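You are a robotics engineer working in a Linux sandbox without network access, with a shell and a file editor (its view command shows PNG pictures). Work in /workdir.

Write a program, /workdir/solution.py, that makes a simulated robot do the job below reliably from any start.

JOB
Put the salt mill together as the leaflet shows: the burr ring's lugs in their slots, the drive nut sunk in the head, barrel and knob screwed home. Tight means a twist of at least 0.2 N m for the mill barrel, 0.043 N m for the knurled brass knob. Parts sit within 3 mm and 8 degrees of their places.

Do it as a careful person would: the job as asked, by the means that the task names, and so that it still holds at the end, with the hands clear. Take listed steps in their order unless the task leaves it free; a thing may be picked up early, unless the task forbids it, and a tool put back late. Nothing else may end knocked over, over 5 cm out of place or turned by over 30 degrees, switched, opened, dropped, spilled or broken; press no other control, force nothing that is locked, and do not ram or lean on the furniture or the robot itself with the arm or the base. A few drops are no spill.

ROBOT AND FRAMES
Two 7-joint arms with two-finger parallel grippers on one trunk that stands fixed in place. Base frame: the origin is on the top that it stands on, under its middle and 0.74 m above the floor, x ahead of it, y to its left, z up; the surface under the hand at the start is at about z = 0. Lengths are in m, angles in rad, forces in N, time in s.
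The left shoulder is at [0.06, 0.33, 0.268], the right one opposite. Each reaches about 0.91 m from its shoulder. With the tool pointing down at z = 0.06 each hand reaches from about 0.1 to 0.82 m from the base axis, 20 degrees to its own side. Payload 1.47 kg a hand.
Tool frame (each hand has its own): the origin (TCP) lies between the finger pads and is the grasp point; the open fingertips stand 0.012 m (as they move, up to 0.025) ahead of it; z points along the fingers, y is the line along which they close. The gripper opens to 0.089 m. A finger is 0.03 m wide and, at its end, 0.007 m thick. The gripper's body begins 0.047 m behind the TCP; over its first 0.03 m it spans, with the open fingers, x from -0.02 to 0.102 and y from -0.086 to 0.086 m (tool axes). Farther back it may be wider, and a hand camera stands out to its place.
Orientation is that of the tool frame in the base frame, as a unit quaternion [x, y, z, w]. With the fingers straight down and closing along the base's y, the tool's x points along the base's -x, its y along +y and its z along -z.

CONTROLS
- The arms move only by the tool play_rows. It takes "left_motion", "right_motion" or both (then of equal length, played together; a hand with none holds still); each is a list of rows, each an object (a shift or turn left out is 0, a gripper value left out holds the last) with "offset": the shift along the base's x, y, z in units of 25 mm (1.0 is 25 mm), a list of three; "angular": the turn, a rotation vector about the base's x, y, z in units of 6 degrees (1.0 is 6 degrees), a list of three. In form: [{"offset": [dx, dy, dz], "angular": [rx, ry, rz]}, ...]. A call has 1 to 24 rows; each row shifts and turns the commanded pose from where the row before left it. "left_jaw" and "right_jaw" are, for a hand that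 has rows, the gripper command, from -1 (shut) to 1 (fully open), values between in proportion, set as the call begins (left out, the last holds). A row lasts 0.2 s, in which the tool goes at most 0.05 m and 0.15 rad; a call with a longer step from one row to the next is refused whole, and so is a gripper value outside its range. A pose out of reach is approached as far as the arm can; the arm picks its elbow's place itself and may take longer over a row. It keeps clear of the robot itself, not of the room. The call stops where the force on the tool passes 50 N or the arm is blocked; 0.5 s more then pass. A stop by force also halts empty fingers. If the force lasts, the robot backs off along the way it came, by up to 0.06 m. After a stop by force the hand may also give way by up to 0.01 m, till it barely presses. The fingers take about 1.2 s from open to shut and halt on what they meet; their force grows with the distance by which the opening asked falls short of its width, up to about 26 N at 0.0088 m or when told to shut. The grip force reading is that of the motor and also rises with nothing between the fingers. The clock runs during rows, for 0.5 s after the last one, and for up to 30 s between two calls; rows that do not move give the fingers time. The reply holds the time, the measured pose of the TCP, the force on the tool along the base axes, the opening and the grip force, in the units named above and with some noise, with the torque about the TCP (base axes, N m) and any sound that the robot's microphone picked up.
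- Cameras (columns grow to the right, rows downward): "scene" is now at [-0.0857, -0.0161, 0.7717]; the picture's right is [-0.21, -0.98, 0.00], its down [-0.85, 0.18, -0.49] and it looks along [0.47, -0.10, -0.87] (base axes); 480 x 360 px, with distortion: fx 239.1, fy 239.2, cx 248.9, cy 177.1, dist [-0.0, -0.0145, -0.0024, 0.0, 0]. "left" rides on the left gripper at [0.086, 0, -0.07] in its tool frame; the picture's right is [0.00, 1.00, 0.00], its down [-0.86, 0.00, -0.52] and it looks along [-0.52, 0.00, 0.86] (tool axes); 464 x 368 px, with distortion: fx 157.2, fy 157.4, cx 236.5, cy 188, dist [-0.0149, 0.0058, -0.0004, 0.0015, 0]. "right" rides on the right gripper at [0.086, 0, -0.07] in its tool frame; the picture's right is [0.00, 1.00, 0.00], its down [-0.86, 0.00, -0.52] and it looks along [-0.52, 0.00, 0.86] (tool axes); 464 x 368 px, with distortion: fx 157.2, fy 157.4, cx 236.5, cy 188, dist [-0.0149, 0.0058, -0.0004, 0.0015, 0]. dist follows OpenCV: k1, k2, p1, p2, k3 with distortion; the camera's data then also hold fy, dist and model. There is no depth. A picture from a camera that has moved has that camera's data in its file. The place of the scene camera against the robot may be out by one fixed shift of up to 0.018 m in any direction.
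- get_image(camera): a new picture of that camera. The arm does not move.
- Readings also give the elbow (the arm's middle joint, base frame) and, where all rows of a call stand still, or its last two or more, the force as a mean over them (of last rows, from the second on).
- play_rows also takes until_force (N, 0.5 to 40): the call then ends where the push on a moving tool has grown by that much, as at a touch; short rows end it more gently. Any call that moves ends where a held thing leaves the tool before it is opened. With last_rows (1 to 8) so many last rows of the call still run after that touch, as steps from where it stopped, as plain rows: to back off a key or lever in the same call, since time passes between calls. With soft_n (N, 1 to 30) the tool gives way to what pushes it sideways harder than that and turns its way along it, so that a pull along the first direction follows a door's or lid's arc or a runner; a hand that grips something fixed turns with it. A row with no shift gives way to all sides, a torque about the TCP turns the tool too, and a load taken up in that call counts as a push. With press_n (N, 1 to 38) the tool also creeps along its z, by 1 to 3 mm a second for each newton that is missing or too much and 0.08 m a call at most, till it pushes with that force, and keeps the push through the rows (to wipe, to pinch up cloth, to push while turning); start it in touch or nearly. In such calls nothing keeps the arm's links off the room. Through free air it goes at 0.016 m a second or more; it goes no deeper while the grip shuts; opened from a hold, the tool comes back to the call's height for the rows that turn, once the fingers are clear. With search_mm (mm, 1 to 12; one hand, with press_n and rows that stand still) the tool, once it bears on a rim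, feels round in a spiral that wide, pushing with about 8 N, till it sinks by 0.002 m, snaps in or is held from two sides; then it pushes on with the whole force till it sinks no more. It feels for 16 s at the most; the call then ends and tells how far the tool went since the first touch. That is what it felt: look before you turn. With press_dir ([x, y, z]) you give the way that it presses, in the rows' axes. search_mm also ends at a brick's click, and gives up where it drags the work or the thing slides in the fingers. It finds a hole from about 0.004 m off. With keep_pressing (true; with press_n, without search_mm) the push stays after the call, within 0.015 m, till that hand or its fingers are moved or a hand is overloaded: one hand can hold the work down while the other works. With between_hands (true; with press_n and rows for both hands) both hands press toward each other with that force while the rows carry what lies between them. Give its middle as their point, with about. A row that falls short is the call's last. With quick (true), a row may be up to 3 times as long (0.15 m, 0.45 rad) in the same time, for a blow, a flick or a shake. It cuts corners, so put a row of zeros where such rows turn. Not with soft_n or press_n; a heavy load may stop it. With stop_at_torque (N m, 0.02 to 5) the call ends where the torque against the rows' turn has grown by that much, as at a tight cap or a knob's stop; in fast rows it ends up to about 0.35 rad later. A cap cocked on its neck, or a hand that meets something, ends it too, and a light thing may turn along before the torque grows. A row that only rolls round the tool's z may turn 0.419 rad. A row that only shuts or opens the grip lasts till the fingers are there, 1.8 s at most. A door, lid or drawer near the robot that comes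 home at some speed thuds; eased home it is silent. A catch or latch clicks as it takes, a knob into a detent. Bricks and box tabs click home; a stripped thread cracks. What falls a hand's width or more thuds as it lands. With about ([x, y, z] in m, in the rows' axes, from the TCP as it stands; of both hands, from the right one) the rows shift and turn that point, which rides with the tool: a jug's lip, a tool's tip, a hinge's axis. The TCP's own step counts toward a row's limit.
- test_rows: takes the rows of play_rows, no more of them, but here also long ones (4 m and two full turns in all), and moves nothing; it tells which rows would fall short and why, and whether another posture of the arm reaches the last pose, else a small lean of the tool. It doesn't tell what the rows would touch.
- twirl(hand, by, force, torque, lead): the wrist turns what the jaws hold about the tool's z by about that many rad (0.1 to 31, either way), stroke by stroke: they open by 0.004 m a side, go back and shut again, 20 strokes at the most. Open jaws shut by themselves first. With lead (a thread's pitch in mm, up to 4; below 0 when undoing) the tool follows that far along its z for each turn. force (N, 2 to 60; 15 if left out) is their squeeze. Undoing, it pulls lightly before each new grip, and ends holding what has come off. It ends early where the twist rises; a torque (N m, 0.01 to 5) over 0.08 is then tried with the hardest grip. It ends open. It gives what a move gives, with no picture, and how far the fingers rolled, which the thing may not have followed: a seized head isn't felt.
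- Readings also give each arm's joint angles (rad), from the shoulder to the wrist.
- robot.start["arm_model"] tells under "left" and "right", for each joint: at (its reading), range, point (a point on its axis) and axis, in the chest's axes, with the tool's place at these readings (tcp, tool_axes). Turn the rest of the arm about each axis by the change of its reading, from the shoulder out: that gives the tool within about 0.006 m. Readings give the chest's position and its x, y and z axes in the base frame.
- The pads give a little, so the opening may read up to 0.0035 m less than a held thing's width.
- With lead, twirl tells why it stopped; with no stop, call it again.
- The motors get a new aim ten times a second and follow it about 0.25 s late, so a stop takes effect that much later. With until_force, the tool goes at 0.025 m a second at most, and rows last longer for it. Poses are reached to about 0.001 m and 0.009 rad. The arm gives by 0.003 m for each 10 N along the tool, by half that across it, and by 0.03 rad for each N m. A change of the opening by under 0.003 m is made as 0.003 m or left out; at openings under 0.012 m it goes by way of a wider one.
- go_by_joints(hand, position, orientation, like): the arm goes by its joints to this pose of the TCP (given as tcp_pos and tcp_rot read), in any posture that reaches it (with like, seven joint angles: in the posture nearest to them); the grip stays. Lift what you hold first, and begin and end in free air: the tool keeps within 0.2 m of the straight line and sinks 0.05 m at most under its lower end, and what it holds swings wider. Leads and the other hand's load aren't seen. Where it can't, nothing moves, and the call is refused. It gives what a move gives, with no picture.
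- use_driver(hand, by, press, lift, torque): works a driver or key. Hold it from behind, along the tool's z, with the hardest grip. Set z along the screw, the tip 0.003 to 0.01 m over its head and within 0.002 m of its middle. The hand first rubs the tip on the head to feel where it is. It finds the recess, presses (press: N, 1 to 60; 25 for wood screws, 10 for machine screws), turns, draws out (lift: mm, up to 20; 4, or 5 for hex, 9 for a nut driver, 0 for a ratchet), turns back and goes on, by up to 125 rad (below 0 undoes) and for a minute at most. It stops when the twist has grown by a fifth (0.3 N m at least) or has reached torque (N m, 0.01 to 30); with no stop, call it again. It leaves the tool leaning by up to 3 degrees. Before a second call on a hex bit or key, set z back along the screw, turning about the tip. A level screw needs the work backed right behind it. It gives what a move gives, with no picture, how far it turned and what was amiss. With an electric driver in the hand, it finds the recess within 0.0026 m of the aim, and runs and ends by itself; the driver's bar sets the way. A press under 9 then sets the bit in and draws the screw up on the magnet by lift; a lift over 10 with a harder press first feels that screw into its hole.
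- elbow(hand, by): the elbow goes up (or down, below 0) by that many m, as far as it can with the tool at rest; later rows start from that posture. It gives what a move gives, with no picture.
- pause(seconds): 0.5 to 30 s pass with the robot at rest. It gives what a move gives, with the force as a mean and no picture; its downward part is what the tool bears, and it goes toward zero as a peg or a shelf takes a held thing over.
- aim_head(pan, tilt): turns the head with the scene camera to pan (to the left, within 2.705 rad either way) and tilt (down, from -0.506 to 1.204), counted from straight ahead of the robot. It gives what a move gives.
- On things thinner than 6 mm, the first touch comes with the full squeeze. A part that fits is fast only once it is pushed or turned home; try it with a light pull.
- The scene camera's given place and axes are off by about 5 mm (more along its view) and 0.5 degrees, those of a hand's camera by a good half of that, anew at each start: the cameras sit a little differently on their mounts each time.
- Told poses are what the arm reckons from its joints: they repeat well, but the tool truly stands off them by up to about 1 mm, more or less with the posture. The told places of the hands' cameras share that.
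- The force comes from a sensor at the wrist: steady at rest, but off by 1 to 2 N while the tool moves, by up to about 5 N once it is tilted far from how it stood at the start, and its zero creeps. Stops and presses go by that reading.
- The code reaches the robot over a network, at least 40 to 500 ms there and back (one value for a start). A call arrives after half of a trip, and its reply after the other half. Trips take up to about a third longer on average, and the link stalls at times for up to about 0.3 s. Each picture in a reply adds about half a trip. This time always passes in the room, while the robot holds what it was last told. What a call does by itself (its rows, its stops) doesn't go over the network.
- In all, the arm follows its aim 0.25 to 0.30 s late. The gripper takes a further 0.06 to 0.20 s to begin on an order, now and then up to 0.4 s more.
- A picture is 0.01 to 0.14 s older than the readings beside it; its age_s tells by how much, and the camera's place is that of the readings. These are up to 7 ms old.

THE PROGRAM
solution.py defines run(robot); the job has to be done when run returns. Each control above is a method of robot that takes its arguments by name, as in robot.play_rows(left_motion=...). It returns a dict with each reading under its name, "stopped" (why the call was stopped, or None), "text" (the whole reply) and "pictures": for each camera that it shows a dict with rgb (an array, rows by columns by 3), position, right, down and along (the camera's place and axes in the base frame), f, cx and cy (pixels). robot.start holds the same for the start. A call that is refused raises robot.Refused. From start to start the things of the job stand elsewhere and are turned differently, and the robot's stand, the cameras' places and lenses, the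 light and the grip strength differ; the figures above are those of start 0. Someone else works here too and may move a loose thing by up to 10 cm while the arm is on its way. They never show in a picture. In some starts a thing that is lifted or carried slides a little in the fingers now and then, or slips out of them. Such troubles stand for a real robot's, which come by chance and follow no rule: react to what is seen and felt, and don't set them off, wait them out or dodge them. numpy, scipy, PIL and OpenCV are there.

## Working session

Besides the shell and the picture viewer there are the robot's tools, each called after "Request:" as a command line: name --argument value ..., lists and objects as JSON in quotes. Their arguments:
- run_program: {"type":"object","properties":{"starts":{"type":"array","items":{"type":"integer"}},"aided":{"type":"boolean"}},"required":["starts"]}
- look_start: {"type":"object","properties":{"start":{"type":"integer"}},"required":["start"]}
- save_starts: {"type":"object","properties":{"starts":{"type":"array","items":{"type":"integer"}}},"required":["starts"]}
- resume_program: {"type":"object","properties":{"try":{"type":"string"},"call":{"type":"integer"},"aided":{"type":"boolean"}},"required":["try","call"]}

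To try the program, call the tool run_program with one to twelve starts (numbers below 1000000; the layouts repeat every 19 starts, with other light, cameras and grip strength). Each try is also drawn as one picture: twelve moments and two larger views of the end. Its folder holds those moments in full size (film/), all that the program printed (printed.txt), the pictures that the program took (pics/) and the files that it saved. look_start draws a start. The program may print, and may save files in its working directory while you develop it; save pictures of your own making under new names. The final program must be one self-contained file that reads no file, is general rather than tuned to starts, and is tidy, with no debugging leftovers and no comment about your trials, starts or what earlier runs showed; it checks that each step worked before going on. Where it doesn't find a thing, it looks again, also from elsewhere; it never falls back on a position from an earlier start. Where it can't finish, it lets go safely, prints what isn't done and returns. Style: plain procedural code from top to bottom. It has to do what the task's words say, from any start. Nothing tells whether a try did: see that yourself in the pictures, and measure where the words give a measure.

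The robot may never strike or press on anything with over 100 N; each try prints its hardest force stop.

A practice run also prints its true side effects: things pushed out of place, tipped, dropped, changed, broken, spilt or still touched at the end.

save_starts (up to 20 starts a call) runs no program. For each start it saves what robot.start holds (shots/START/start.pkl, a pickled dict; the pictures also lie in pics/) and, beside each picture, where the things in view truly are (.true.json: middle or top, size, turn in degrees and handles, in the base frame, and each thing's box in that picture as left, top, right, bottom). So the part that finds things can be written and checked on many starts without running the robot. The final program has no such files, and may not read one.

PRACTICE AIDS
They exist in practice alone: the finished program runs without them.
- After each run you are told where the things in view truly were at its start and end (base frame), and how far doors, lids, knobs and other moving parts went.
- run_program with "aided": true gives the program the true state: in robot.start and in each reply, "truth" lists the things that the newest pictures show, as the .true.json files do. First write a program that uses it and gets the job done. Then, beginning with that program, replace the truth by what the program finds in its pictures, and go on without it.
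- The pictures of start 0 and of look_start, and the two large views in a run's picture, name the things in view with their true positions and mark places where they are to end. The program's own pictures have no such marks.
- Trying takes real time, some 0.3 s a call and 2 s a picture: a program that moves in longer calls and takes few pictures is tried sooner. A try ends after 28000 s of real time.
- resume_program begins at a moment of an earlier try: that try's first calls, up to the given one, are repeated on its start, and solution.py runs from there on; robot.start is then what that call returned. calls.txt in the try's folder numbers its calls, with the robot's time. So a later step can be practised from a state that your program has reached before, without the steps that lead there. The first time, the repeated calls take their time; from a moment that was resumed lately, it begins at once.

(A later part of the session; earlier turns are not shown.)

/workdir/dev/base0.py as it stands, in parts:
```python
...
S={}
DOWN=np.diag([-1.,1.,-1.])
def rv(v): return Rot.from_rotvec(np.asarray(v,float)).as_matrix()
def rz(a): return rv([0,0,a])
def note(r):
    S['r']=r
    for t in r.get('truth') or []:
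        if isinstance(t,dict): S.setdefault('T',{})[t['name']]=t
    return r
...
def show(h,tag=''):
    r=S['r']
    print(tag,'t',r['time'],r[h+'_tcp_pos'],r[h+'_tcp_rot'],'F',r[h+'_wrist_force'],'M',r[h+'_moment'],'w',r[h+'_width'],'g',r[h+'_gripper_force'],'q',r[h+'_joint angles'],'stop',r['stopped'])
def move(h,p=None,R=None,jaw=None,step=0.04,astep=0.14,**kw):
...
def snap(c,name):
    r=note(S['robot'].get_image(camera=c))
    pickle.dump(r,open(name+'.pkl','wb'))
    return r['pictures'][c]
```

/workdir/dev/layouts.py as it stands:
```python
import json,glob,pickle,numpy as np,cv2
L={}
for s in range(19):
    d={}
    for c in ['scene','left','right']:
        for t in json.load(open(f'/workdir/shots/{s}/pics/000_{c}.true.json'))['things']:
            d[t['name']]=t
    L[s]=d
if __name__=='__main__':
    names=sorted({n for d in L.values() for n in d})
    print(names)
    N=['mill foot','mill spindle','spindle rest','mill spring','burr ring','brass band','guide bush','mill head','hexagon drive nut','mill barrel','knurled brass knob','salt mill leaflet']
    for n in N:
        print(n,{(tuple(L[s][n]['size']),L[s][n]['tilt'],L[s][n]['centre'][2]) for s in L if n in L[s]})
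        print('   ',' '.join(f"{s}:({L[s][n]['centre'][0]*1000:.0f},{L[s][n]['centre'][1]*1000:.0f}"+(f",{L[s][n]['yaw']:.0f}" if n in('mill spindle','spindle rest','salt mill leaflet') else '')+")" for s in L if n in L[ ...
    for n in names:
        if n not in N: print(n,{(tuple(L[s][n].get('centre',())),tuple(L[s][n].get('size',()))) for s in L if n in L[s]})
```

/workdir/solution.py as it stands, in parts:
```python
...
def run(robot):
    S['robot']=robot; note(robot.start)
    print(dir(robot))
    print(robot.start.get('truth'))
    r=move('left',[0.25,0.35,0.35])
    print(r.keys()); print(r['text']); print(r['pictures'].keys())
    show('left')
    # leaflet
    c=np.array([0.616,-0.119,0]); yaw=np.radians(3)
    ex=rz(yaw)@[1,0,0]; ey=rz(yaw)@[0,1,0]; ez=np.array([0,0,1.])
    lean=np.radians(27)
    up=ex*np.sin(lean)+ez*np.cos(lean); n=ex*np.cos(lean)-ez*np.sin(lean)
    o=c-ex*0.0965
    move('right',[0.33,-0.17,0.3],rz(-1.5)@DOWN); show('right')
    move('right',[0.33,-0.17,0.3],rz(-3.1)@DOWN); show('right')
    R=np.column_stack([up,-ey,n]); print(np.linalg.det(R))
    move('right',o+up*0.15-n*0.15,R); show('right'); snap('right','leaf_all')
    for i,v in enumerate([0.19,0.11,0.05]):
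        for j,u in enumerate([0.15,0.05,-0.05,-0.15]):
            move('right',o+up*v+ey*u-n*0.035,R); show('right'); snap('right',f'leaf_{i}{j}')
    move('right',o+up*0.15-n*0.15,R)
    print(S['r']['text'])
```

Request:
run_program --starts '[0]' --aided true

```text
start 0: the program crashed; ended at 10 s after 5 calls; force stops 0; side effects: none; picture: runs/003_start0/film.png
truly, at the start (base frame, m): mill foot middle [0.5, 0.178, 0.015], turned -23.0 degrees; mill spindle middle [0.396, -0.207, 0.027], turned -107.0 degrees; mill spring middle [0.41, -0.037, 0.012], turned -108.0 degrees; burr ring middle [0.464, 0.008, 0.014], turned 114.0 degrees; brass band middle [0.236, -0.08, 0.004], turned 24.0 degrees; guide bush middle [0.316, -0.023, 0.009], turned 103.0 degrees; mill head middle [0.319, 0.084, 0.019], turned -83.0 degrees; hexagon drive nut middle [0.42, 0.15, 0.007], turned 132.0 degrees; mill barrel middle [0.216, -0.285, 0.049], turned 62.0 degrees; knurled brass knob middle [0.304, -0.081, 0.01], turned 160.0 degrees; salt mill leaflet middle [0.616, -0.119, 0.133], turned -87.0 degrees; spindle rest middle [0.384, -0.246, 0.014], turned -107.0 degrees; hinge pin middle [0.345, 0.282, 0.02], turned -79.0 degrees; pin rest middle [0.345, 0.3, 0.01], turned -90.0 degrees; pin cap middle [0.345, 0.334, 0.02], turned 67.0 degrees; ball knob middle [0.25, 0.31, 0.015], turned -90.0 degrees
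truly, at the end (base frame, m): mill foot middle [0.5, 0.178, 0.015], turned -23.0 degrees; mill spindle middle [0.396, -0.207, 0.027], turned -107.0 degrees; mill spring middle [0.41, -0.037, 0.012], turned -108.0 degrees; burr ring middle [0.464, 0.008, 0.014], turned 114.0 degrees; brass band middle [0.236, -0.08, 0.004], turned 24.0 degrees; guide bush middle [0.316, -0.023, 0.009], turned 103.0 degrees; mill head middle [0.319, 0.084, 0.019], turned -83.0 degrees; hexagon drive nut middle [0.42, 0.15, 0.007], turned 132.0 degrees; mill barrel middle [0.216, -0.285, 0.049], turned 62.0 degrees; knurled brass knob middle [0.304, -0.081, 0.01], turned 160.0 degrees; salt mill leaflet middle [0.616, -0.119, 0.133], turned -87.0 degrees; spindle rest middle [0.384, -0.246, 0.014], turned -107.0 degrees; ball knob middle [0.25, 0.31, 0.015], turned -90.0 degrees; pin cap middle [0.345, 0.334, 0.02], turned 67.0 degrees; hinge pin middle [0.345, 0.282, 0.02], turned -79.0 degrees; pin rest middle [0.345, 0.3, 0.01], turned -90.0 degrees
rot', 'right_wrist_force', 'right_moment', 'right_width', 'right_gripper_force', 'right_joint angles', 'right_elbow', "left joints allow a turn about the tool's z of", 'chest position', 'chest axes', 'head pan, tilt', 'truth', 'pictures'])
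time: 1.8
left_tcp_pos: [0.2501, 0.3502, 0.3504]
left_tcp_rot: [-0.001, 1.0, -0.003, 0.003]
left_wrist_force: [0.4, -0.3, 0.2]
left_moment: [0.07, 0.08, -0.01]
left_width: 0.0888
left_gripper_force: 0.1
left_joint angles: [0.827, -1.157, -0.396, 2.388, -0.377, 1.854, -2.592]
left_elbow: [-0.0941, 0.5272, 0.43]
right_tcp_pos: [0.4298, -0.1713, 0.2641]
right_tcp_rot: [0.0, 1.0, 0.0, 0.0]
right_wrist_force: [0.1, 0.1, 0.1]
right_moment: [-0.01, 0.01, 0.0]
right_width: 0.0888
right_gripper_force: 0.0
right_joint angles: [1.44, -0.422, -0.897, 2.182, -0.344, 1.253, -2.44]
right_elbow: [0.089, -0.4249, 0.549]
left joints allow a turn about the tool's z of: [1.92, -6.283]
chest position: [0.0001, -0.0, 0.268]
chest axes: [[1.0, 0.0001, 0.0], [-0.0001, 1.0, 0.0], [0.0, 0.0, 1.0]]
head pan, tilt: [-0.213, 1.063]
dict_keys([])
 t 1.8 [0.2501, 0.3502, 0.3504] [-0.001, 1.0, -0.003, 0.003] F [0.4, -0.3, 0.2] M [0.07, 0.08, -0.01] w 0.0888 g 0.1 q [0.827, -1.157, -0.396, 2.388, -0.377, 1.854, -2.592] stop None
 t 4.7 [0.3293, -0.1707, 0.2998] [0.683, 0.73, 0.0, -0.001] F [0.1, 0.2, -0.2] M [-0.01, 0.02, 0.0] w 0.0888 g 0.1 q [1.025, -0.621, -0.372, 2.347, -0.215, 1.388, -0.881] stop None
 t 7.7 [0.3306, -0.1687, 0.3004] [1.0, 0.024, -0.001, -0.001] F [0.0, -0.3, -0.1] M [0.05, 0.0, -0.01] w 0.0888 g 0.1 q [0.667, -0.567, -0.103, 2.346, -0.054, 1.361, 0.546] stop None
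1.0
 t 10.2 [0.4543, -0.1277, 0.2015] [0.853, 0.019, 0.522, -0.011] F [-0.3, 1.5, -1.1] M [-0.06, -0.15, -0.21] w 0.0888 g 0.1 q [-0.808, -1.131, 1.265, 2.855, -0.778, -0.532, 1.705] stop None
Traceback (most recent call last):
  File "solution.py", line 54, in run
    move('right',o+up*v+ey*u-n*0.035,R); show('right'); snap('right',f'leaf_{i}{j}')
    ~~~~^^^^^^^^^^^^^^^^^^^^^^^^^^^^^^^
  File "solution.py", line 19, in move
    p0,R0=pose(h)
          ~~~~^^^
  File "solution.py", line 14, in pose
    r=S['r']; return np.array(r[h+'_tcp_pos']),Rot.from_quat(r[h+'_tcp_rot']).as_matrix()
                              ~^^^^^^^^^^^^^^
KeyError: 'right_tcp_pos'
```

```bash
cd /workdir; ls -R runs/003_start0; cat runs/003_start0/calls.txt | cut -c1-300; head -c 1500 runs/003_start0/printed.txt; python3 -c "
import pickle
d=pickle.load(open('runs/003_start0/leaf_all.pkl','rb'))
for k,v in d.items():
    if k=='pictures':
        for c,p in v.items(): print(c,{a:(b if a!='rgb' else b.shape) for a,b in p.items()})
    else: print(k,':',v)
"
python3 - <<'E'
import re
for f in ['dev/base0.py','solution.py']:
    s=open(f).read()
    s=s.replace("    S['r']=r\n","    if 'left_tcp_pos' in r: S['r']=r\n")
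    s=s.replace("    print(robot.start.get('truth'))\n","").replace("    print(r.keys()); print(r['text']); print(r['pictures'].keys())\n","")
    open(f,'w').write(s)
E
```

```text
runs/003_start0:
calls.txt
film
film.png
leaf_all.pkl
pics
printed.txt
solution.py

runs/003_start0/film:
00_0s.png
01_0s.png
02_0s.png
03_8s.png
04_8s.png
05_8s.png
06_8s.png
07_8s.png
08_8s.png
09_10s.png
10_10s.png
11_10s.png

runs/003_start0/pics:
000_left.json
000_left.png
000_right.json
000_right.png
000_scene.json
000_scene.png
006_right.json
006_right.png
1 1.8 s play_rows
2 4.7 s play_rows
3 7.7 s play_rows
4 10.2 s play_rows
5 10.3 s get_image
['Refused', '__class__', '__delattr__', '__dict__', '__dir__', '__doc__', '__eq__', '__firstlineno__', '__format__', '__ge__', '__getattr__', '__getattribute__', '__getstate__', '__gt__', '__hash__', '__init__', '__init_subclass__', '__le__', '__lt__', '__module__', '__ne__', '__new__', '__reduce__', '__reduce_ex__', '__repr__', '__setattr__', '__sizeof__', '__static_attributes__', '__str__', '__subclasshook__', '__weakref__', '_answer', '_n', 'start']
[{'name': 'mill foot', 'centre': [0.5, 0.178, 0.015], 'size': [0.058, 0.058, 0.03], 'yaw': -23.0, 'tilt': 0, 'foot_top_z': [0.0, 0.03]}, {'name': 'mill spindle', 'centre': [0.396, -0.207, 0.027], 'size': [0.02, 0.02, 0.163], 'yaw': -107.0, 'tilt': 90, 'foot_top_z': [0.017, 0.037]}, {'name': 'mill spring', 'centre': [0.41, -0.037, 0.012], 'size': [0.011, 0.011, 0.024], 'yaw': -108.0, 'tilt': 0, 'foot_top_z': [0.0, 0.024]}, {'name': 'burr ring', 'centre': [0.464, 0.008, 0.014], 'size': [0.041, 0.032, 0.028], 'yaw': 114.0, 'tilt': 0, 'foot_top_z': [0.0, 0.028]}, {'name': 'brass band', 'centre': [0.236, -0.08, 0.004], 'size': [0.053, 0.053, 0.008], 'yaw': 24.0, 'tilt': 0, 'foot_top_z': [0.0, 0.008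]}, {'name': 'guide bush', 'centre': [0.316, -0.023, 0.009], 'size': [0.035, 0.035, 0.018], 'yaw': 103.0, 'tilt': 0, 'foot_top_z': [0.0, 0.018]}, {'name': 'mill head', 'centre': [0.319, 0.084, 0.019], 'size': [0.056, 0.056, 0.037], 'yaw': -83.0, 'tilt': 0, 'foot_top_z': [0.0, 0.037]}, {'name': 'hexagon drive nut', 'centre': [0.42, 0.15, 0.stopped : None
text : taken
taken : 
truth : [{'name': 'mill foot', 'centre': [0.5, 0.178, 0.015], 'size': [0.058, 0.058, 0.03], 'yaw': -23.0, 'tilt': 0, 'foot_top_z': [0.0, 0.03]}, {'name': 'mill spindle', 'centre': [0.396, -0.207, 0.027], 'size': [0.02, 0.02, 0.163], 'yaw': -107.0, 'tilt': 90, 'foot_top_z': [0.017, 0.037]}, {'name': 'mill spring', 'centre': [0.41, -0.037, 0.012], 'size': [0.011, 0.011, 0.024], 'yaw': -108.0, 'tilt': 0, 'foot_top_z': [0.0, 0.024]}, {'name': 'burr ring', 'centre': [0.464, 0.008, 0.014], 'size': [0.041, 0.032, 0.028], 'yaw': 114.0, 'tilt': 0, 'foot_top_z': [0.0, 0.028]}, {'name': 'brass band', 'centre': [0.236, -0.08, 0.004], 'size': [0.053, 0.053, 0.008], 'yaw': 24.0, 'tilt': 0, 'foot_top_z': [0.0, 0.008]}, {'name': 'guide bush', 'centre': [0.316, -0.023, 0.009], 'size': [0.035, 0.035, 0.018], 'yaw': 103.0, 'tilt': 0, 'foot_top_z': [0.0, 0.018]}, {'name': 'mill head', 'centre': [0.319, 0.084, 0.019], 'size': [0.056, 0.056, 0.037], 'yaw': -83.0, 'tilt': 0, 'foot_top_z': [0.0, 0.037]}, {'name': 'hexagon drive nut', 'centre': [0.42, 0.15, 0.007], 'size': [0.019, 0.022, 0.014], 'yaw': 132.0, 'tilt': 0, 'foot_top_z': [0.0, 0.014]}, {'name': 'mill barrel', 'centre': [0.216, -0.285, 0.049], 'size': [0.056, 0.056, 0.097], 'yaw': 62.0, 'tilt': 0, 'foot_top_z': [0.0, 0.097]}, {'name': 'knurled brass knob', 'centre': [0.304, -0.081, 0.01], 'size': [0.021, 0.021, 0.02], 'yaw': 160.0, 'tilt': 0, 'foot_top_z': [0.0,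 0.02]}, {'name': 'salt mill leaflet', 'centre': [0.616, -0.119, 0.133], 'size': [0.42, 0.193, 0.265], 'yaw': -87.0, 'tilt': 0, 'foot_top_z': [0.0, 0.265]}, {'name': 'spindle rest', 'centre': [0.384, -0.246, 0.014], 'size': [0.205, 0.04, 0.028], 'yaw': -107.0, 'tilt': 0, 'foot_top_z': [0.0, 0.028]}, {'name': 'ball knob', 'centre': [0.25, 0.31, 0.015], 'size': [0.028, 0.028, 0.03], 'yaw': -90.0, 'tilt': 0, 'foot_top_z': [0.0, 0.03]}, {'name': 'pin cap', 'centre': [0.345, 0.334, 0.02], 'size': [0.016, 0.016, 0.014], 'yaw': 67.0, 'tilt': 90, 'foot_top_z': [0.012, 0.028]}, {'name': 'hinge pin', 'centre': [0.345, 0.282, 0.02], 'size': [0.016, 0.016, 0.054], 'yaw': -79.0, 'tilt': 90, 'foot_top_z': [0.012, 0.028]}, {'name': 'pin rest', 'centre': [0.345, 0.3, 0.01], 'size': [0.11, 0.05, 0.02], 'yaw': -90.0, 'tilt': 0, 'foot_top_z': [0.0, 0.021]}]
right {'position': array([ 0.4314, -0.1305,  0.3101]), 'right': array([ 4.320e-02, -9.991e-01, -6.000e-04]), 'down': array([-0.8488, -0.0364, -0.5274]), 'along': array([ 0.5269,  0.0233, -0.8496]), 'f': 157.2, 'cx': 236.5, 'cy': 188.0, 'fy': 157.4, 'dist': array([-0.0149,  0.0058, -0.0004,  0.0015,  0.    ]), 'model': 'radial', 'age_s': 0.044, 'rgb': (368, 464, 3)}
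```

Request:
run_program --starts '[0]' --aided true

```text
start 0: the program ran to its end; ended at 34 s after 30 calls; force stops 0; side effects: none; picture: runs/004_start0/film.png
truly, at the start (base frame, m): mill foot middle [0.5, 0.178, 0.015], turned -23.0 degrees; mill spindle middle [0.396, -0.207, 0.027], turned -107.0 degrees; mill spring middle [0.41, -0.037, 0.012], turned -108.0 degrees; burr ring middle [0.464, 0.008, 0.014], turned 114.0 degrees; brass band middle [0.236, -0.08, 0.004], turned 24.0 degrees; guide bush middle [0.316, -0.023, 0.009], turned 103.0 degrees; mill head middle [0.319, 0.084, 0.019], turned -83.0 degrees; hexagon drive nut middle [0.42, 0.15, 0.007], turned 132.0 degrees; mill barrel middle [0.216, -0.285, 0.049], turned 62.0 degrees; knurled brass knob middle [0.304, -0.081, 0.01], turned 160.0 degrees; salt mill leaflet middle [0.616, -0.119, 0.133], turned -87.0 degrees; spindle rest middle [0.384, -0.246, 0.014], turned -107.0 degrees; hinge pin middle [0.345, 0.282, 0.02], turned -79.0 degrees; pin rest middle [0.345, 0.3, 0.01], turned -90.0 degrees; pin cap middle [0.345, 0.334, 0.02], turned 67.0 degrees; ball knob middle [0.25, 0.31, 0.015], turned -90.0 degrees
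truly, at the end (base frame, m): mill foot middle [0.5, 0.178, 0.015], turned -23.0 degrees; mill spindle middle [0.396, -0.207, 0.027], turned -107.0 degrees; mill spring middle [0.41, -0.037, 0.012], turned -108.0 degrees; burr ring middle [0.464, 0.008, 0.014], turned 114.0 degrees; brass band middle [0.236, -0.08, 0.004], turned 24.0 degrees; guide bush middle [0.316, -0.023, 0.009], turned 103.0 degrees; mill head middle [0.319, 0.084, 0.019], turned -83.0 degrees; hexagon drive nut middle [0.42, 0.15, 0.007], turned 132.0 degrees; mill barrel middle [0.209, -0.308, 0.049], turned 34.0 degrees; knurled brass knob middle [0.304, -0.081, 0.01], turned 160.0 degrees; salt mill leaflet middle [0.616, -0.119, 0.133], turned -87.0 degrees; spindle rest middle [0.384, -0.246, 0.014], turned -107.0 degrees; ball knob middle [0.25, 0.31, 0.015], turned -90.0 degrees; pin cap middle [0.345, 0.334, 0.02], turned 67.0 degrees; hinge pin middle [0.345, 0.282, 0.02], turned -79.0 degrees; pin rest middle [0.345, 0.3, 0.01], turned -90.0 degrees

 t 16.5 [0.5822, -0.2698, 0.1855] [0.852, 0.022, 0.522, -0.016] F [-0.5, 1.2, -1.6] M [-0.03, -0.22, -0.19] w 0.0888 g 0.0 q [-1.796, -1.22, 1.552, 2.578, -0.609, -1.175, 1.449] stop None
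 t 19.9 [0.5296, 0.0269, 0.1137] [0.851, 0.024, 0.524, -0.013] F [-0.4, 1.1, -1.5] M [-0.01, -0.22, -0.16] w 0.0888 g 0.1 q [-1.211, -1.077, 2.094, 2.272, 0.719, -0.297, 0.621] stop None
 t 21.4 [0.5357, -0.0725, 0.1138] [0.853, 0.023, 0.522, -0.014] F [-0.1, 1.3, -1.3] M [-0.03, -0.17, -0.19] w 0.0888 g 0.1 q [-1.428, -0.845, 2.185, 2.522, 0.489, -0.623, 0.628] stop None
 t 22.8 [0.5407, -0.1732, 0.1141] [0.852, 0.021, 0.523, -0.016] F [-0.4, 1.4, -1.2] M [-0.03, -0.17, -0.21] w 0.0888 g 0.0 q [-1.719, -0.749, 2.203, 2.688, 0.204, -0.913, 0.665] stop None
 t 24.3 [0.5463, -0.2729, 0.1138] [0.852, 0.022, 0.522, -0.01] F [-0.3, 1.4, -1.5] M [-0.04, -0.19, -0.2] w 0.0888 g 0.1 q [-2.058, -0.77, 2.168, 2.733, -0.108, -1.154, 0.679] stop None
 t 27.0 [0.5034, 0.0247, 0.0598] [0.853, 0.024, 0.521, -0.015] F [-0.3, 1.4, -1.1] M [-0.03, -0.15, -0.22] w 0.0888 g 0.0 q [-1.297, -1.093, 2.327, 2.215, 1.061, -0.431, 0.36] stop None
 t 28.6 [0.5084, -0.0738, 0.0603] [0.852, 0.02, 0.523, -0.015] F [-0.6, 1.3, -1.2] M [-0.03, -0.19, -0.2] w 0.0888 g 0.1 q [-1.55, -0.915, 2.436, 2.506, 0.675, -0.773, 0.571] stop None
 t 30.1 [0.5133, -0.1738, 0.0607] [0.852, 0.027, 0.522, -0.013] F [-0.4, 1.3, -1.3] M [-0.03, -0.17, -0.2] w 0.0888 g 0.0 q [-1.829, -0.89, 2.429, 2.686, 0.346, -1.066, 0.677] stop None
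 t 31.6 [0.5188, -0.275, 0.0599] [0.852, 0.02, 0.524, -0.014] F [-0.4, 1.7, -1.5] M [-0.05, -0.21, -0.24] w 0.0888 g 0.1 q [-2.136, -0.993, 2.34, 2.726, 0.035, -1.344, 0.759] stop None
time: 33.6
left_tcp_pos: [0.2501, 0.3495, 0.3496]
left_tcp_rot: [-0.001, 1.0, 0.0, 0.0]
left_wrist_force: [0.2, -0.3, -0.1]
left_moment: [0.06, 0.05, 0.0]
left_width: 0.0888
left_gripper_force: 0.2
left_joint angles: [0.827, -1.152, -0.396, 2.389, -0.375, 1.854, -2.592]
left_elbow: [-0.093, 0.5259, 0.4311]
right_tcp_pos: [0.4541, -0.1267, 0.2013]
right_tcp_rot: [0.854, 0.023, 0.52, -0.013]
right_wrist_force: [-0.3, 1.4, -1.3]
right_moment: [-0.03, -0.2, -0.18]
right_width: 0.0888
right_gripper_force: 0.1
right_joint angles: [-1.059, -0.192, 2.033, 2.775, 1.056, -0.798, -0.175]
right_elbow: [0.062, -0.238, 0.5512]
right joints allow a turn about the tool's z of: [3.316, -1.396]
chest position: [0.0001, -0.0, 0.268]
chest axes: [[1.0, 0.0, 0.0], [0.0, 1.0, 0.0], [0.0, 0.0, 1.0]]
head pan, tilt: [-0.213, 1.063]
```

```bash
cd /workdir; cat > dev/cam.py <<'E'
import numpy as np,cv2,pickle
def proj(c,P):
    P=np.asarray(P,float); d=P-c['position']
    z=d@c['along']; x=d@c['right']/z; y=d@c['down']/z
    k1,k2,p1,p2,k3=c['dist']; r2=x*x+y*y; g=1+k1*r2+k2*r2*r2+k3*r2**3
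    return np.stack([c['cx']+c['f']*(x*g+2*p1*x*y+p2*(r2+2*x*x)),c['cy']+c['fy']*(y*g+p1*(r2+2*y*y)+2*p2*x*y)],-1)
def warp(c,P):
    uv=proj(c,P).astype(np.float32)
    return cv2.remap(c['rgb'],uv[...,0],uv[...,1],cv2.INTER_CUBIC)
def load(f,cam=None):
    d=pickle.load(open(f,'rb'))['pictures']
    return d[cam] if cam else list(d.values())[0]
def save(f,im): cv2.imwrite('/workdir/pics/'+f,np.ascontiguousarray(im[:,:,::-1]) if im.ndim==3 else im)
E
cat > dev/leaf.py <<'E'
import sys; sys.path.insert(0,'/workdir/dev')
from cam import *
from base0 import *
c=np.array([0.616,-0.119,0]); yaw=np.radians(3)
ex=rz(yaw)@[1,0,0]; ey=rz(yaw)@[0,1,0]; ez=np.array([0,0,1.])
lean=np.radians(27)
up=ex*np.sin(lean)+ez*np.cos(lean); n=ex*np.cos(lean)-ez*np.sin(lean)
o=c-ex*0.0965
def grid(u0,v0,w,h,res):
    U,V=np.meshgrid(u0+w/2-np.arange(int(w/res))*res,v0+h/2-np.arange(int(h/res))*res)
    return o+U[...,None]*ey+V[...,None]*up
D='runs/004_start0/'
save('leaf_all.png',warp(load(D+'leaf_all.pkl'),grid(0,0.15,0.48,0.36,0.0004)))
for i,v in enumerate([0.19,0.11,0.05]):
    ims=[warp(load(D+f'leaf_{i}{j}.pkl'),grid(u,[0.215,0.13,0.05][i],0.12,0.11,0.00018)) for j,u in enumerate([0.15,0.05,-0.05,-0.15])]
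    save(f'leaf_row{i}.png',np.vstack([np.hstack(ims[:2]),np.hstack(ims[2:])]))
E
python3 dev/leaf.py
```

```text
(no output)
```

View /workdir/pics/leaf_all.png

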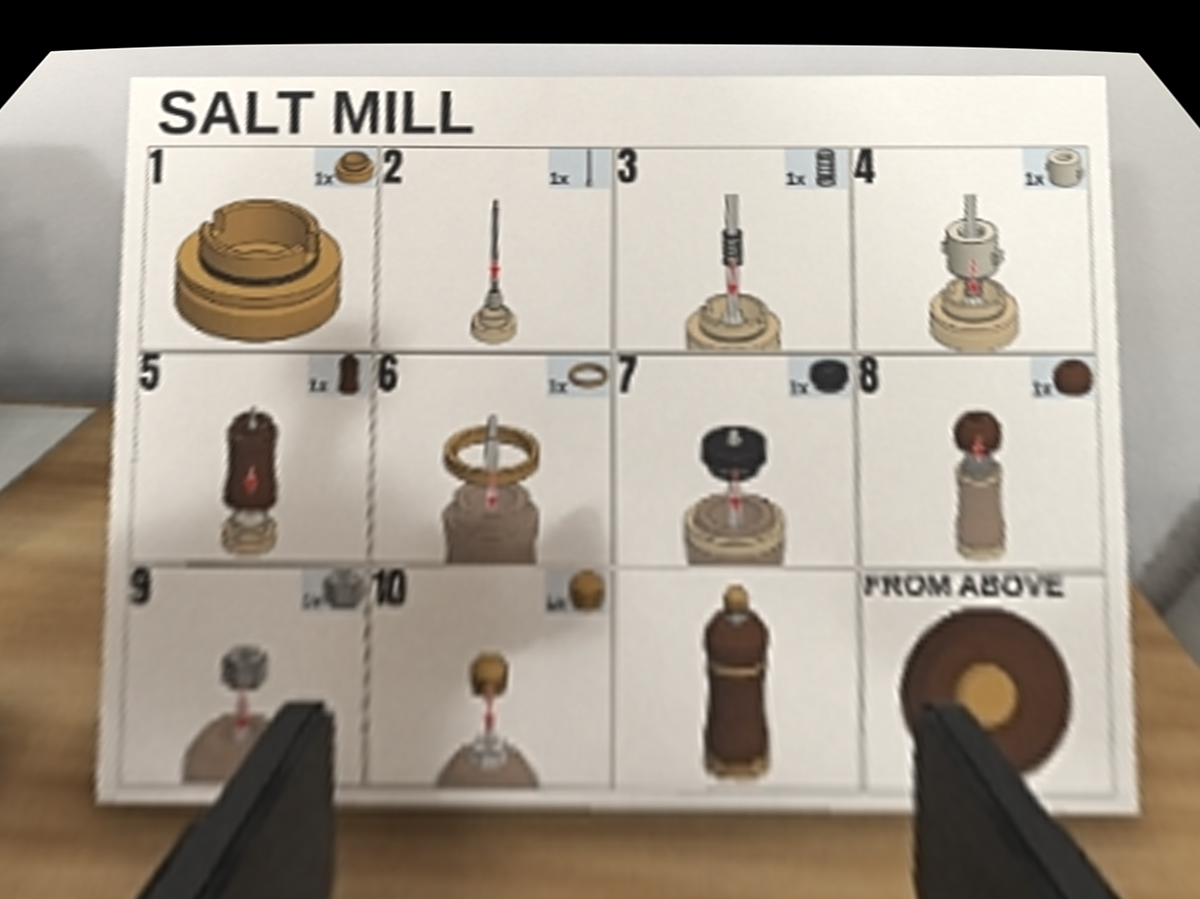

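View /workdir/pics/leaf_row0.png

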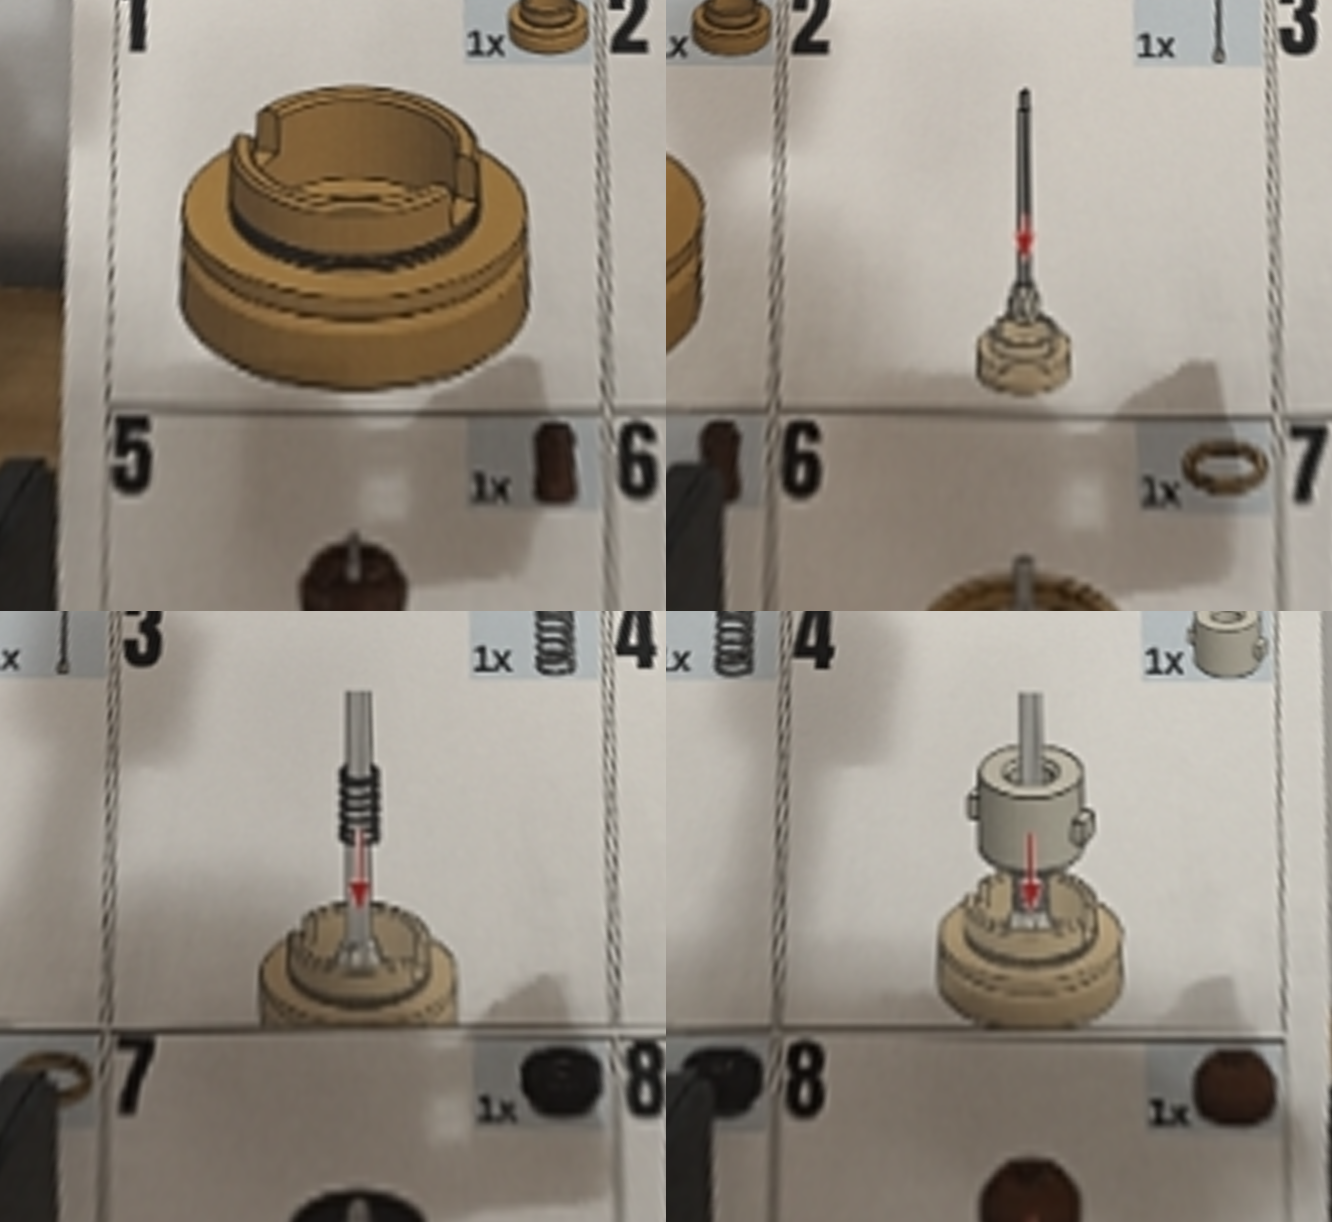

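View /workdir/pics/leaf_row1.png

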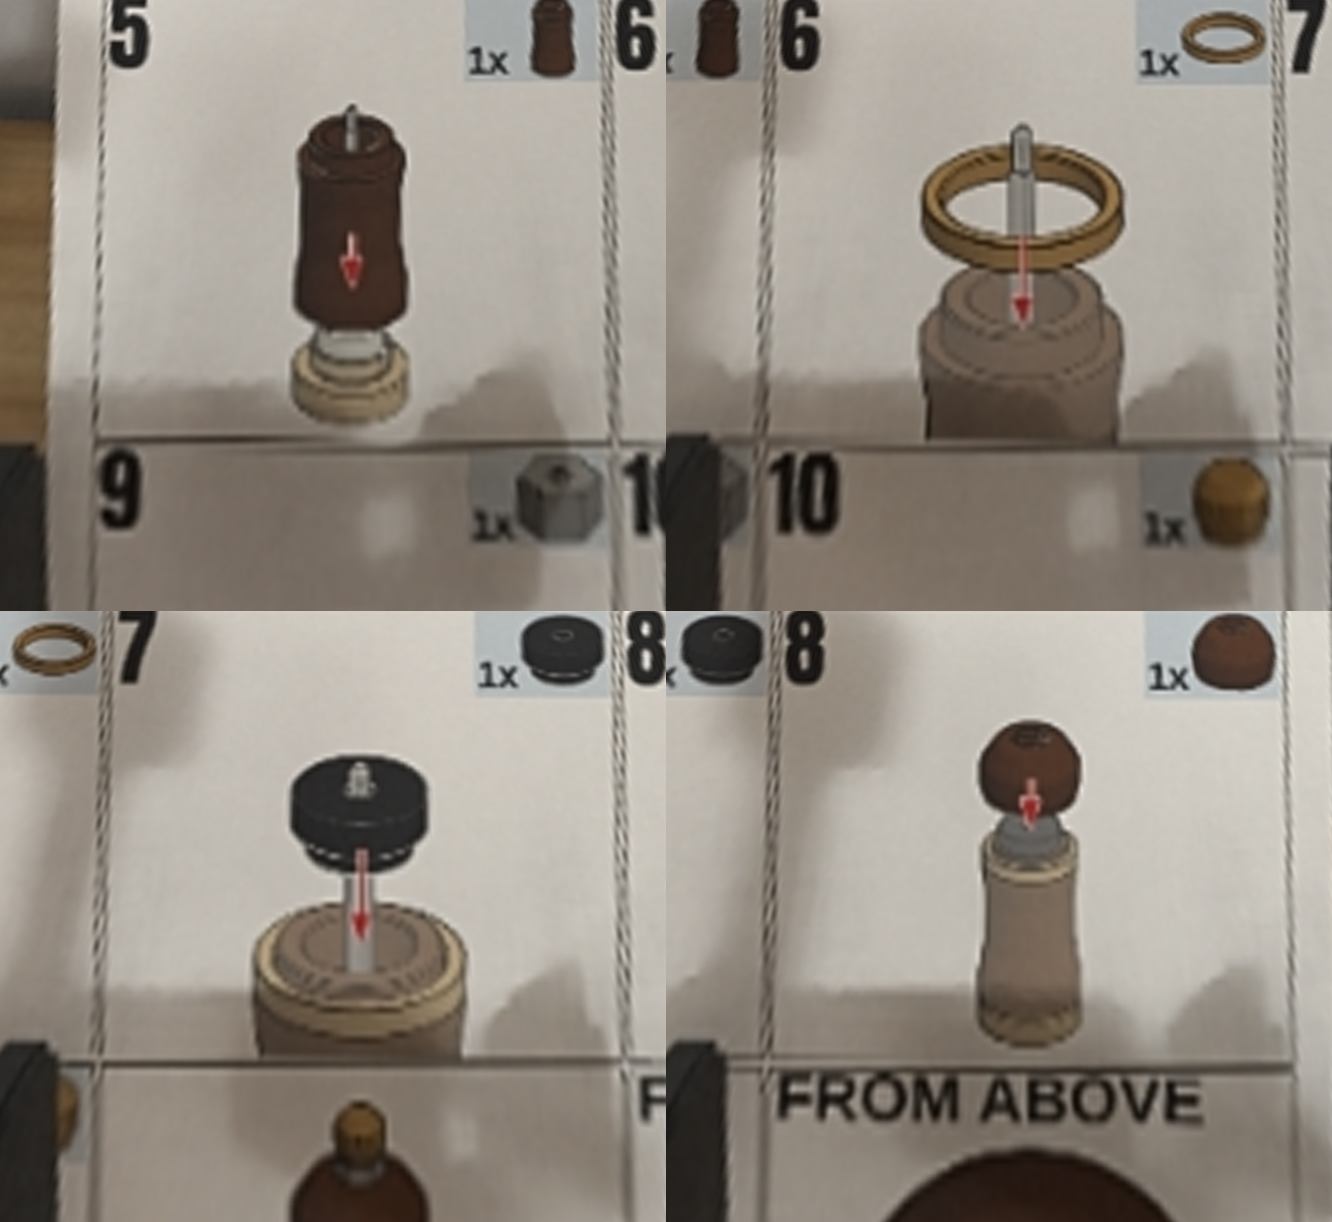

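View /workdir/pics/leaf_row2.png

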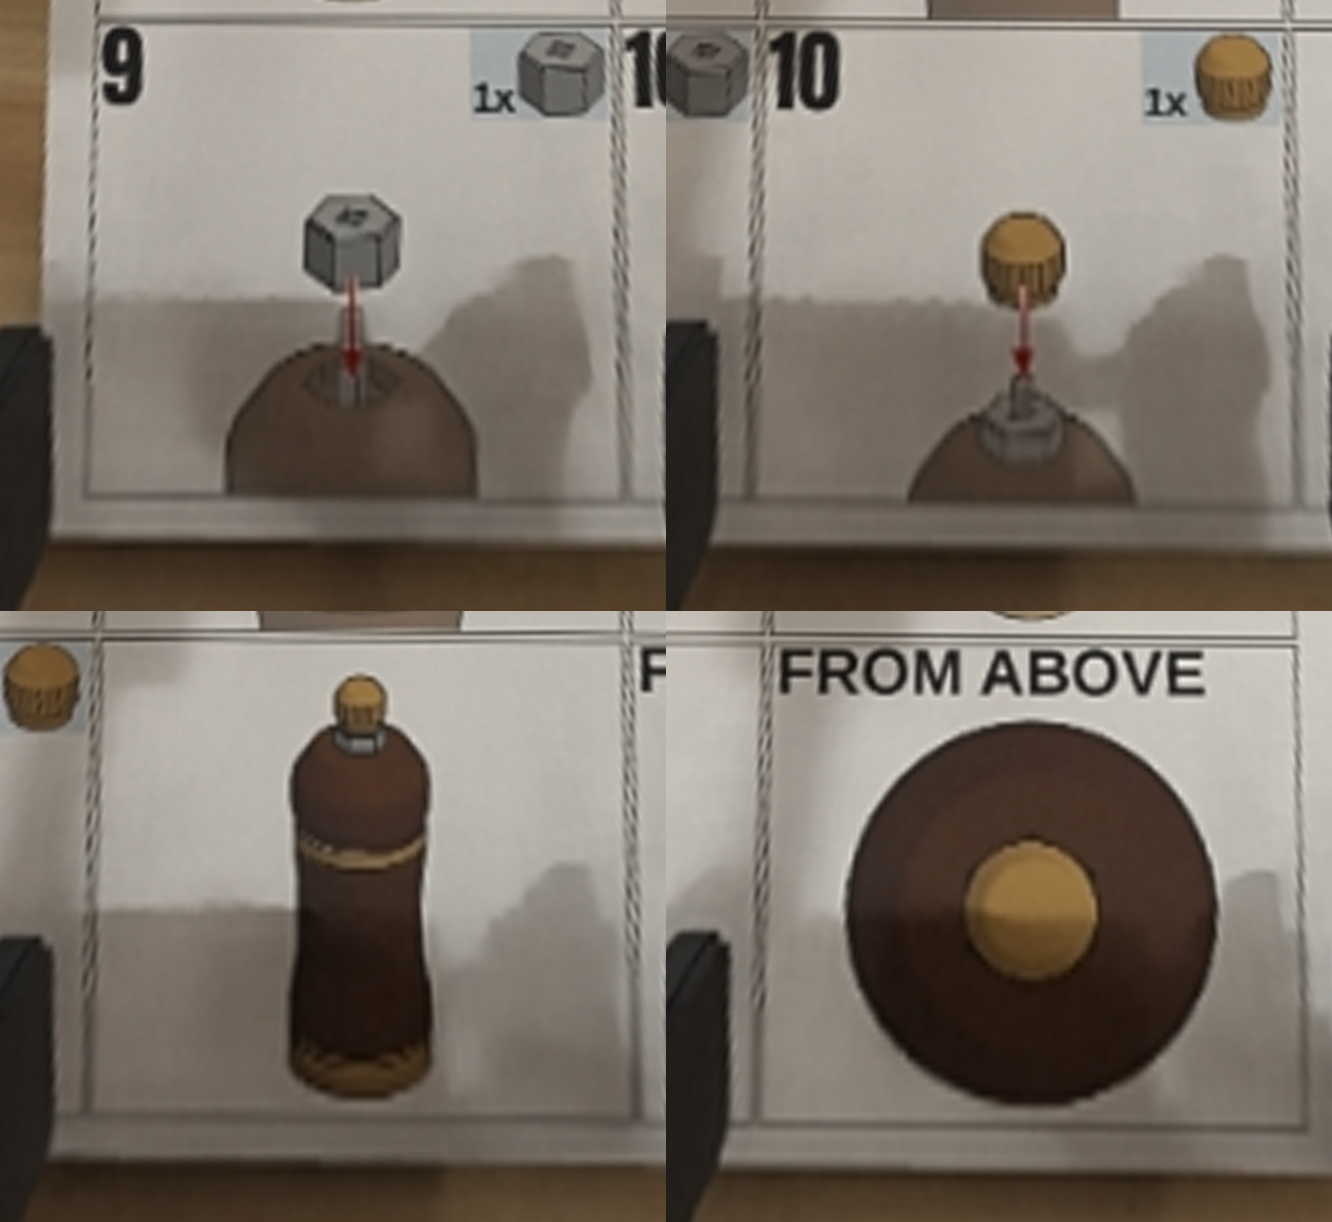

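View /workdir/runs/004_start0/film.png

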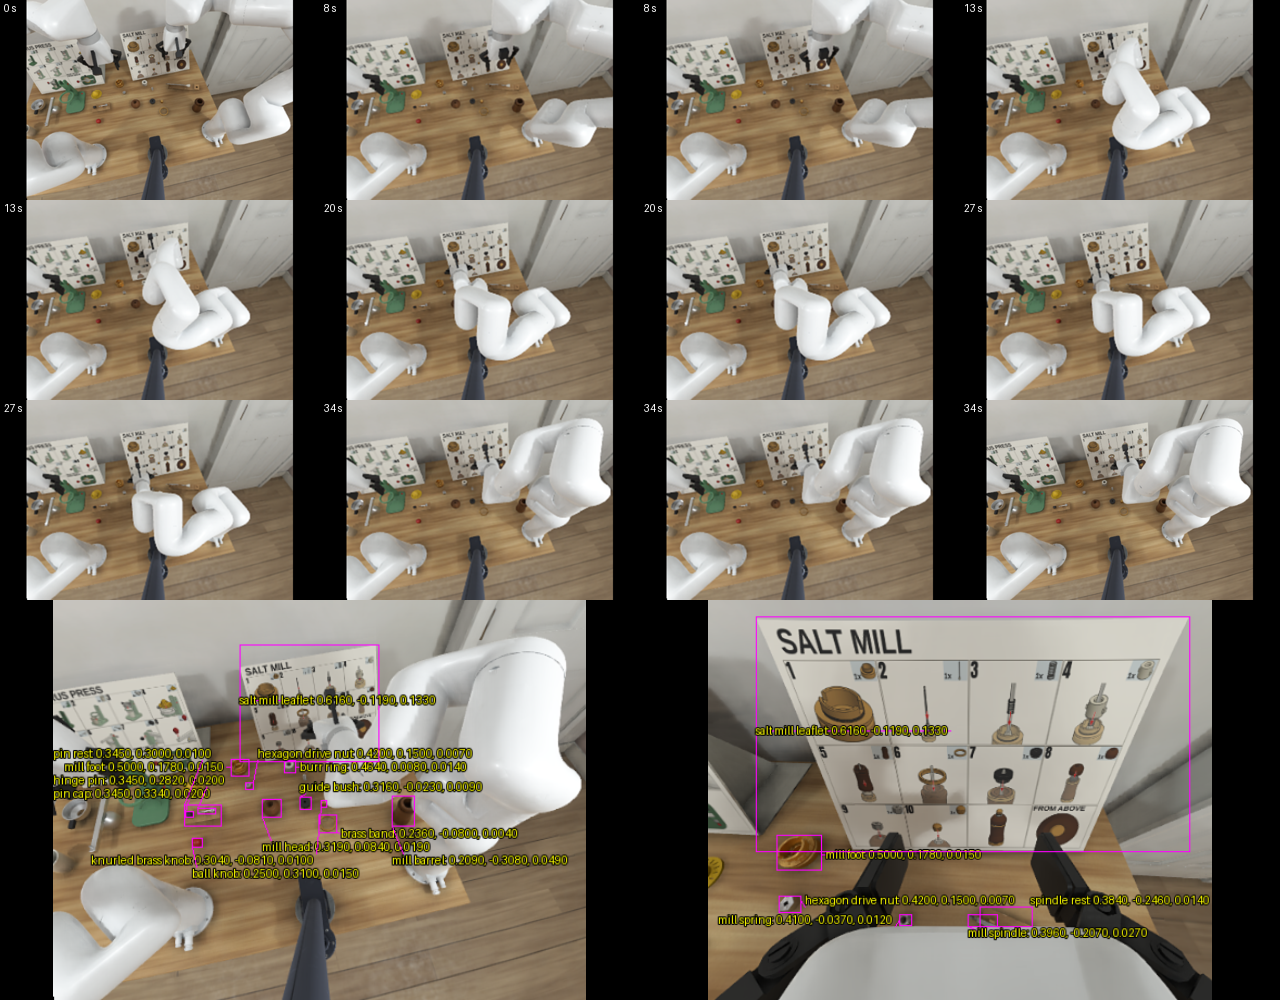

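```bash
cd /workdir; python3 -c "
import sys; sys.path.insert(0,'dev')
from layouts import L
print([(s,L[s]['mill spring']['tilt']) for s in L if 'mill spring' in L[s]])"
cat dev/base0.py > solution.py; cat >> solution.py <<'E'
CAM=np.array([0.086,0,-0.07])
def hold(h,jaw,n=1):
    return note(S['robot'].play_rows(**{h+'_motion':[{}]*n,h+'_jaw':jaw}))
def run(robot):
    S['robot']=robot; note(robot.start)
    T=dict(S['T'])
    move('left',[0.35,0.35,0.35])
    # left camera looks along -y
    a=np.radians(15)
    z=np.array([0,-np.cos(a),np.sin(a)]); x=np.array([0,np.sin(a),np.cos(a)]); RL=np.column_stack([x,np.cross(z,x),z])
    RL=rz(0.6)@RL
    camL=np.array([0.42,0.12,0.42])
    names=['burr ring','mill spring','guide bush','mill head','knurled brass knob','brass band','hexagon drive nut','mill foot','mill barrel','mill spindle','spindle rest']
    for n in names:
        c=np.array(T[n]['centre']); top=T[n]['foot_top_z'][1]
        if n=='spindle rest': c=c+[-0.008,-0.03,0]
        R=DOWN@rv([0,-np.radians(15),0])
        if n=='mill barrel': R=rz(np.pi/2*-1.9)@R
        p=np.array([c[0],c[1],max(top+0.06,0.115)])-R@CAM
        move('right',p+[0,0,0.06],R); move('right',p,R); show('right',n); hold('right',1); snap('right','top_'+n.split()[-1]); move('right',p+[0,0,0.06],R)
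    move('right',[0.35,-0.2,0.2],DOWN)
    r=note(robot.go_by_joints(hand='left',position=list(camL-RL@CAM),orientation=list(Rot.from_matrix(RL).as_quat())))
    print(r['text'])
    d=rz(0.6)@[0,-1,0]
    for k,yaw in enumerate([0.6,0.6-np.pi/2]):
        move('right',camL+d*0.2-[0,0,0.07],rz(yaw)@DOWN); hold('right',1); show('right'); snap('left',f'grip_{k}_open'); pickle.dump(S['r'],open(f'grip_{k}_open_r.pkl','wb'))
        hold('right',-1); move('right',camL+d*0.15-[0,0,0.03],rz(yaw)@DOWN);hold('right',-1); show('right'); snap('left',f'grip_{k}_shut'); pickle.dump(S['r'],open(f'grip_{k}_shut_r.pkl','wb'))
        move('right',camL+d*0.2-[0,0,0.07])
E
```

```text
[(0, 0), (1, 0), (2, 90), (3, 0), (4, 0), (5, 0), (6, 0), (7, 0), (10, 0), (11, 0), (12, 0), (13, 0), (14, 0), (15, 0), (16, 0), (17, 0), (18, 0)]
```

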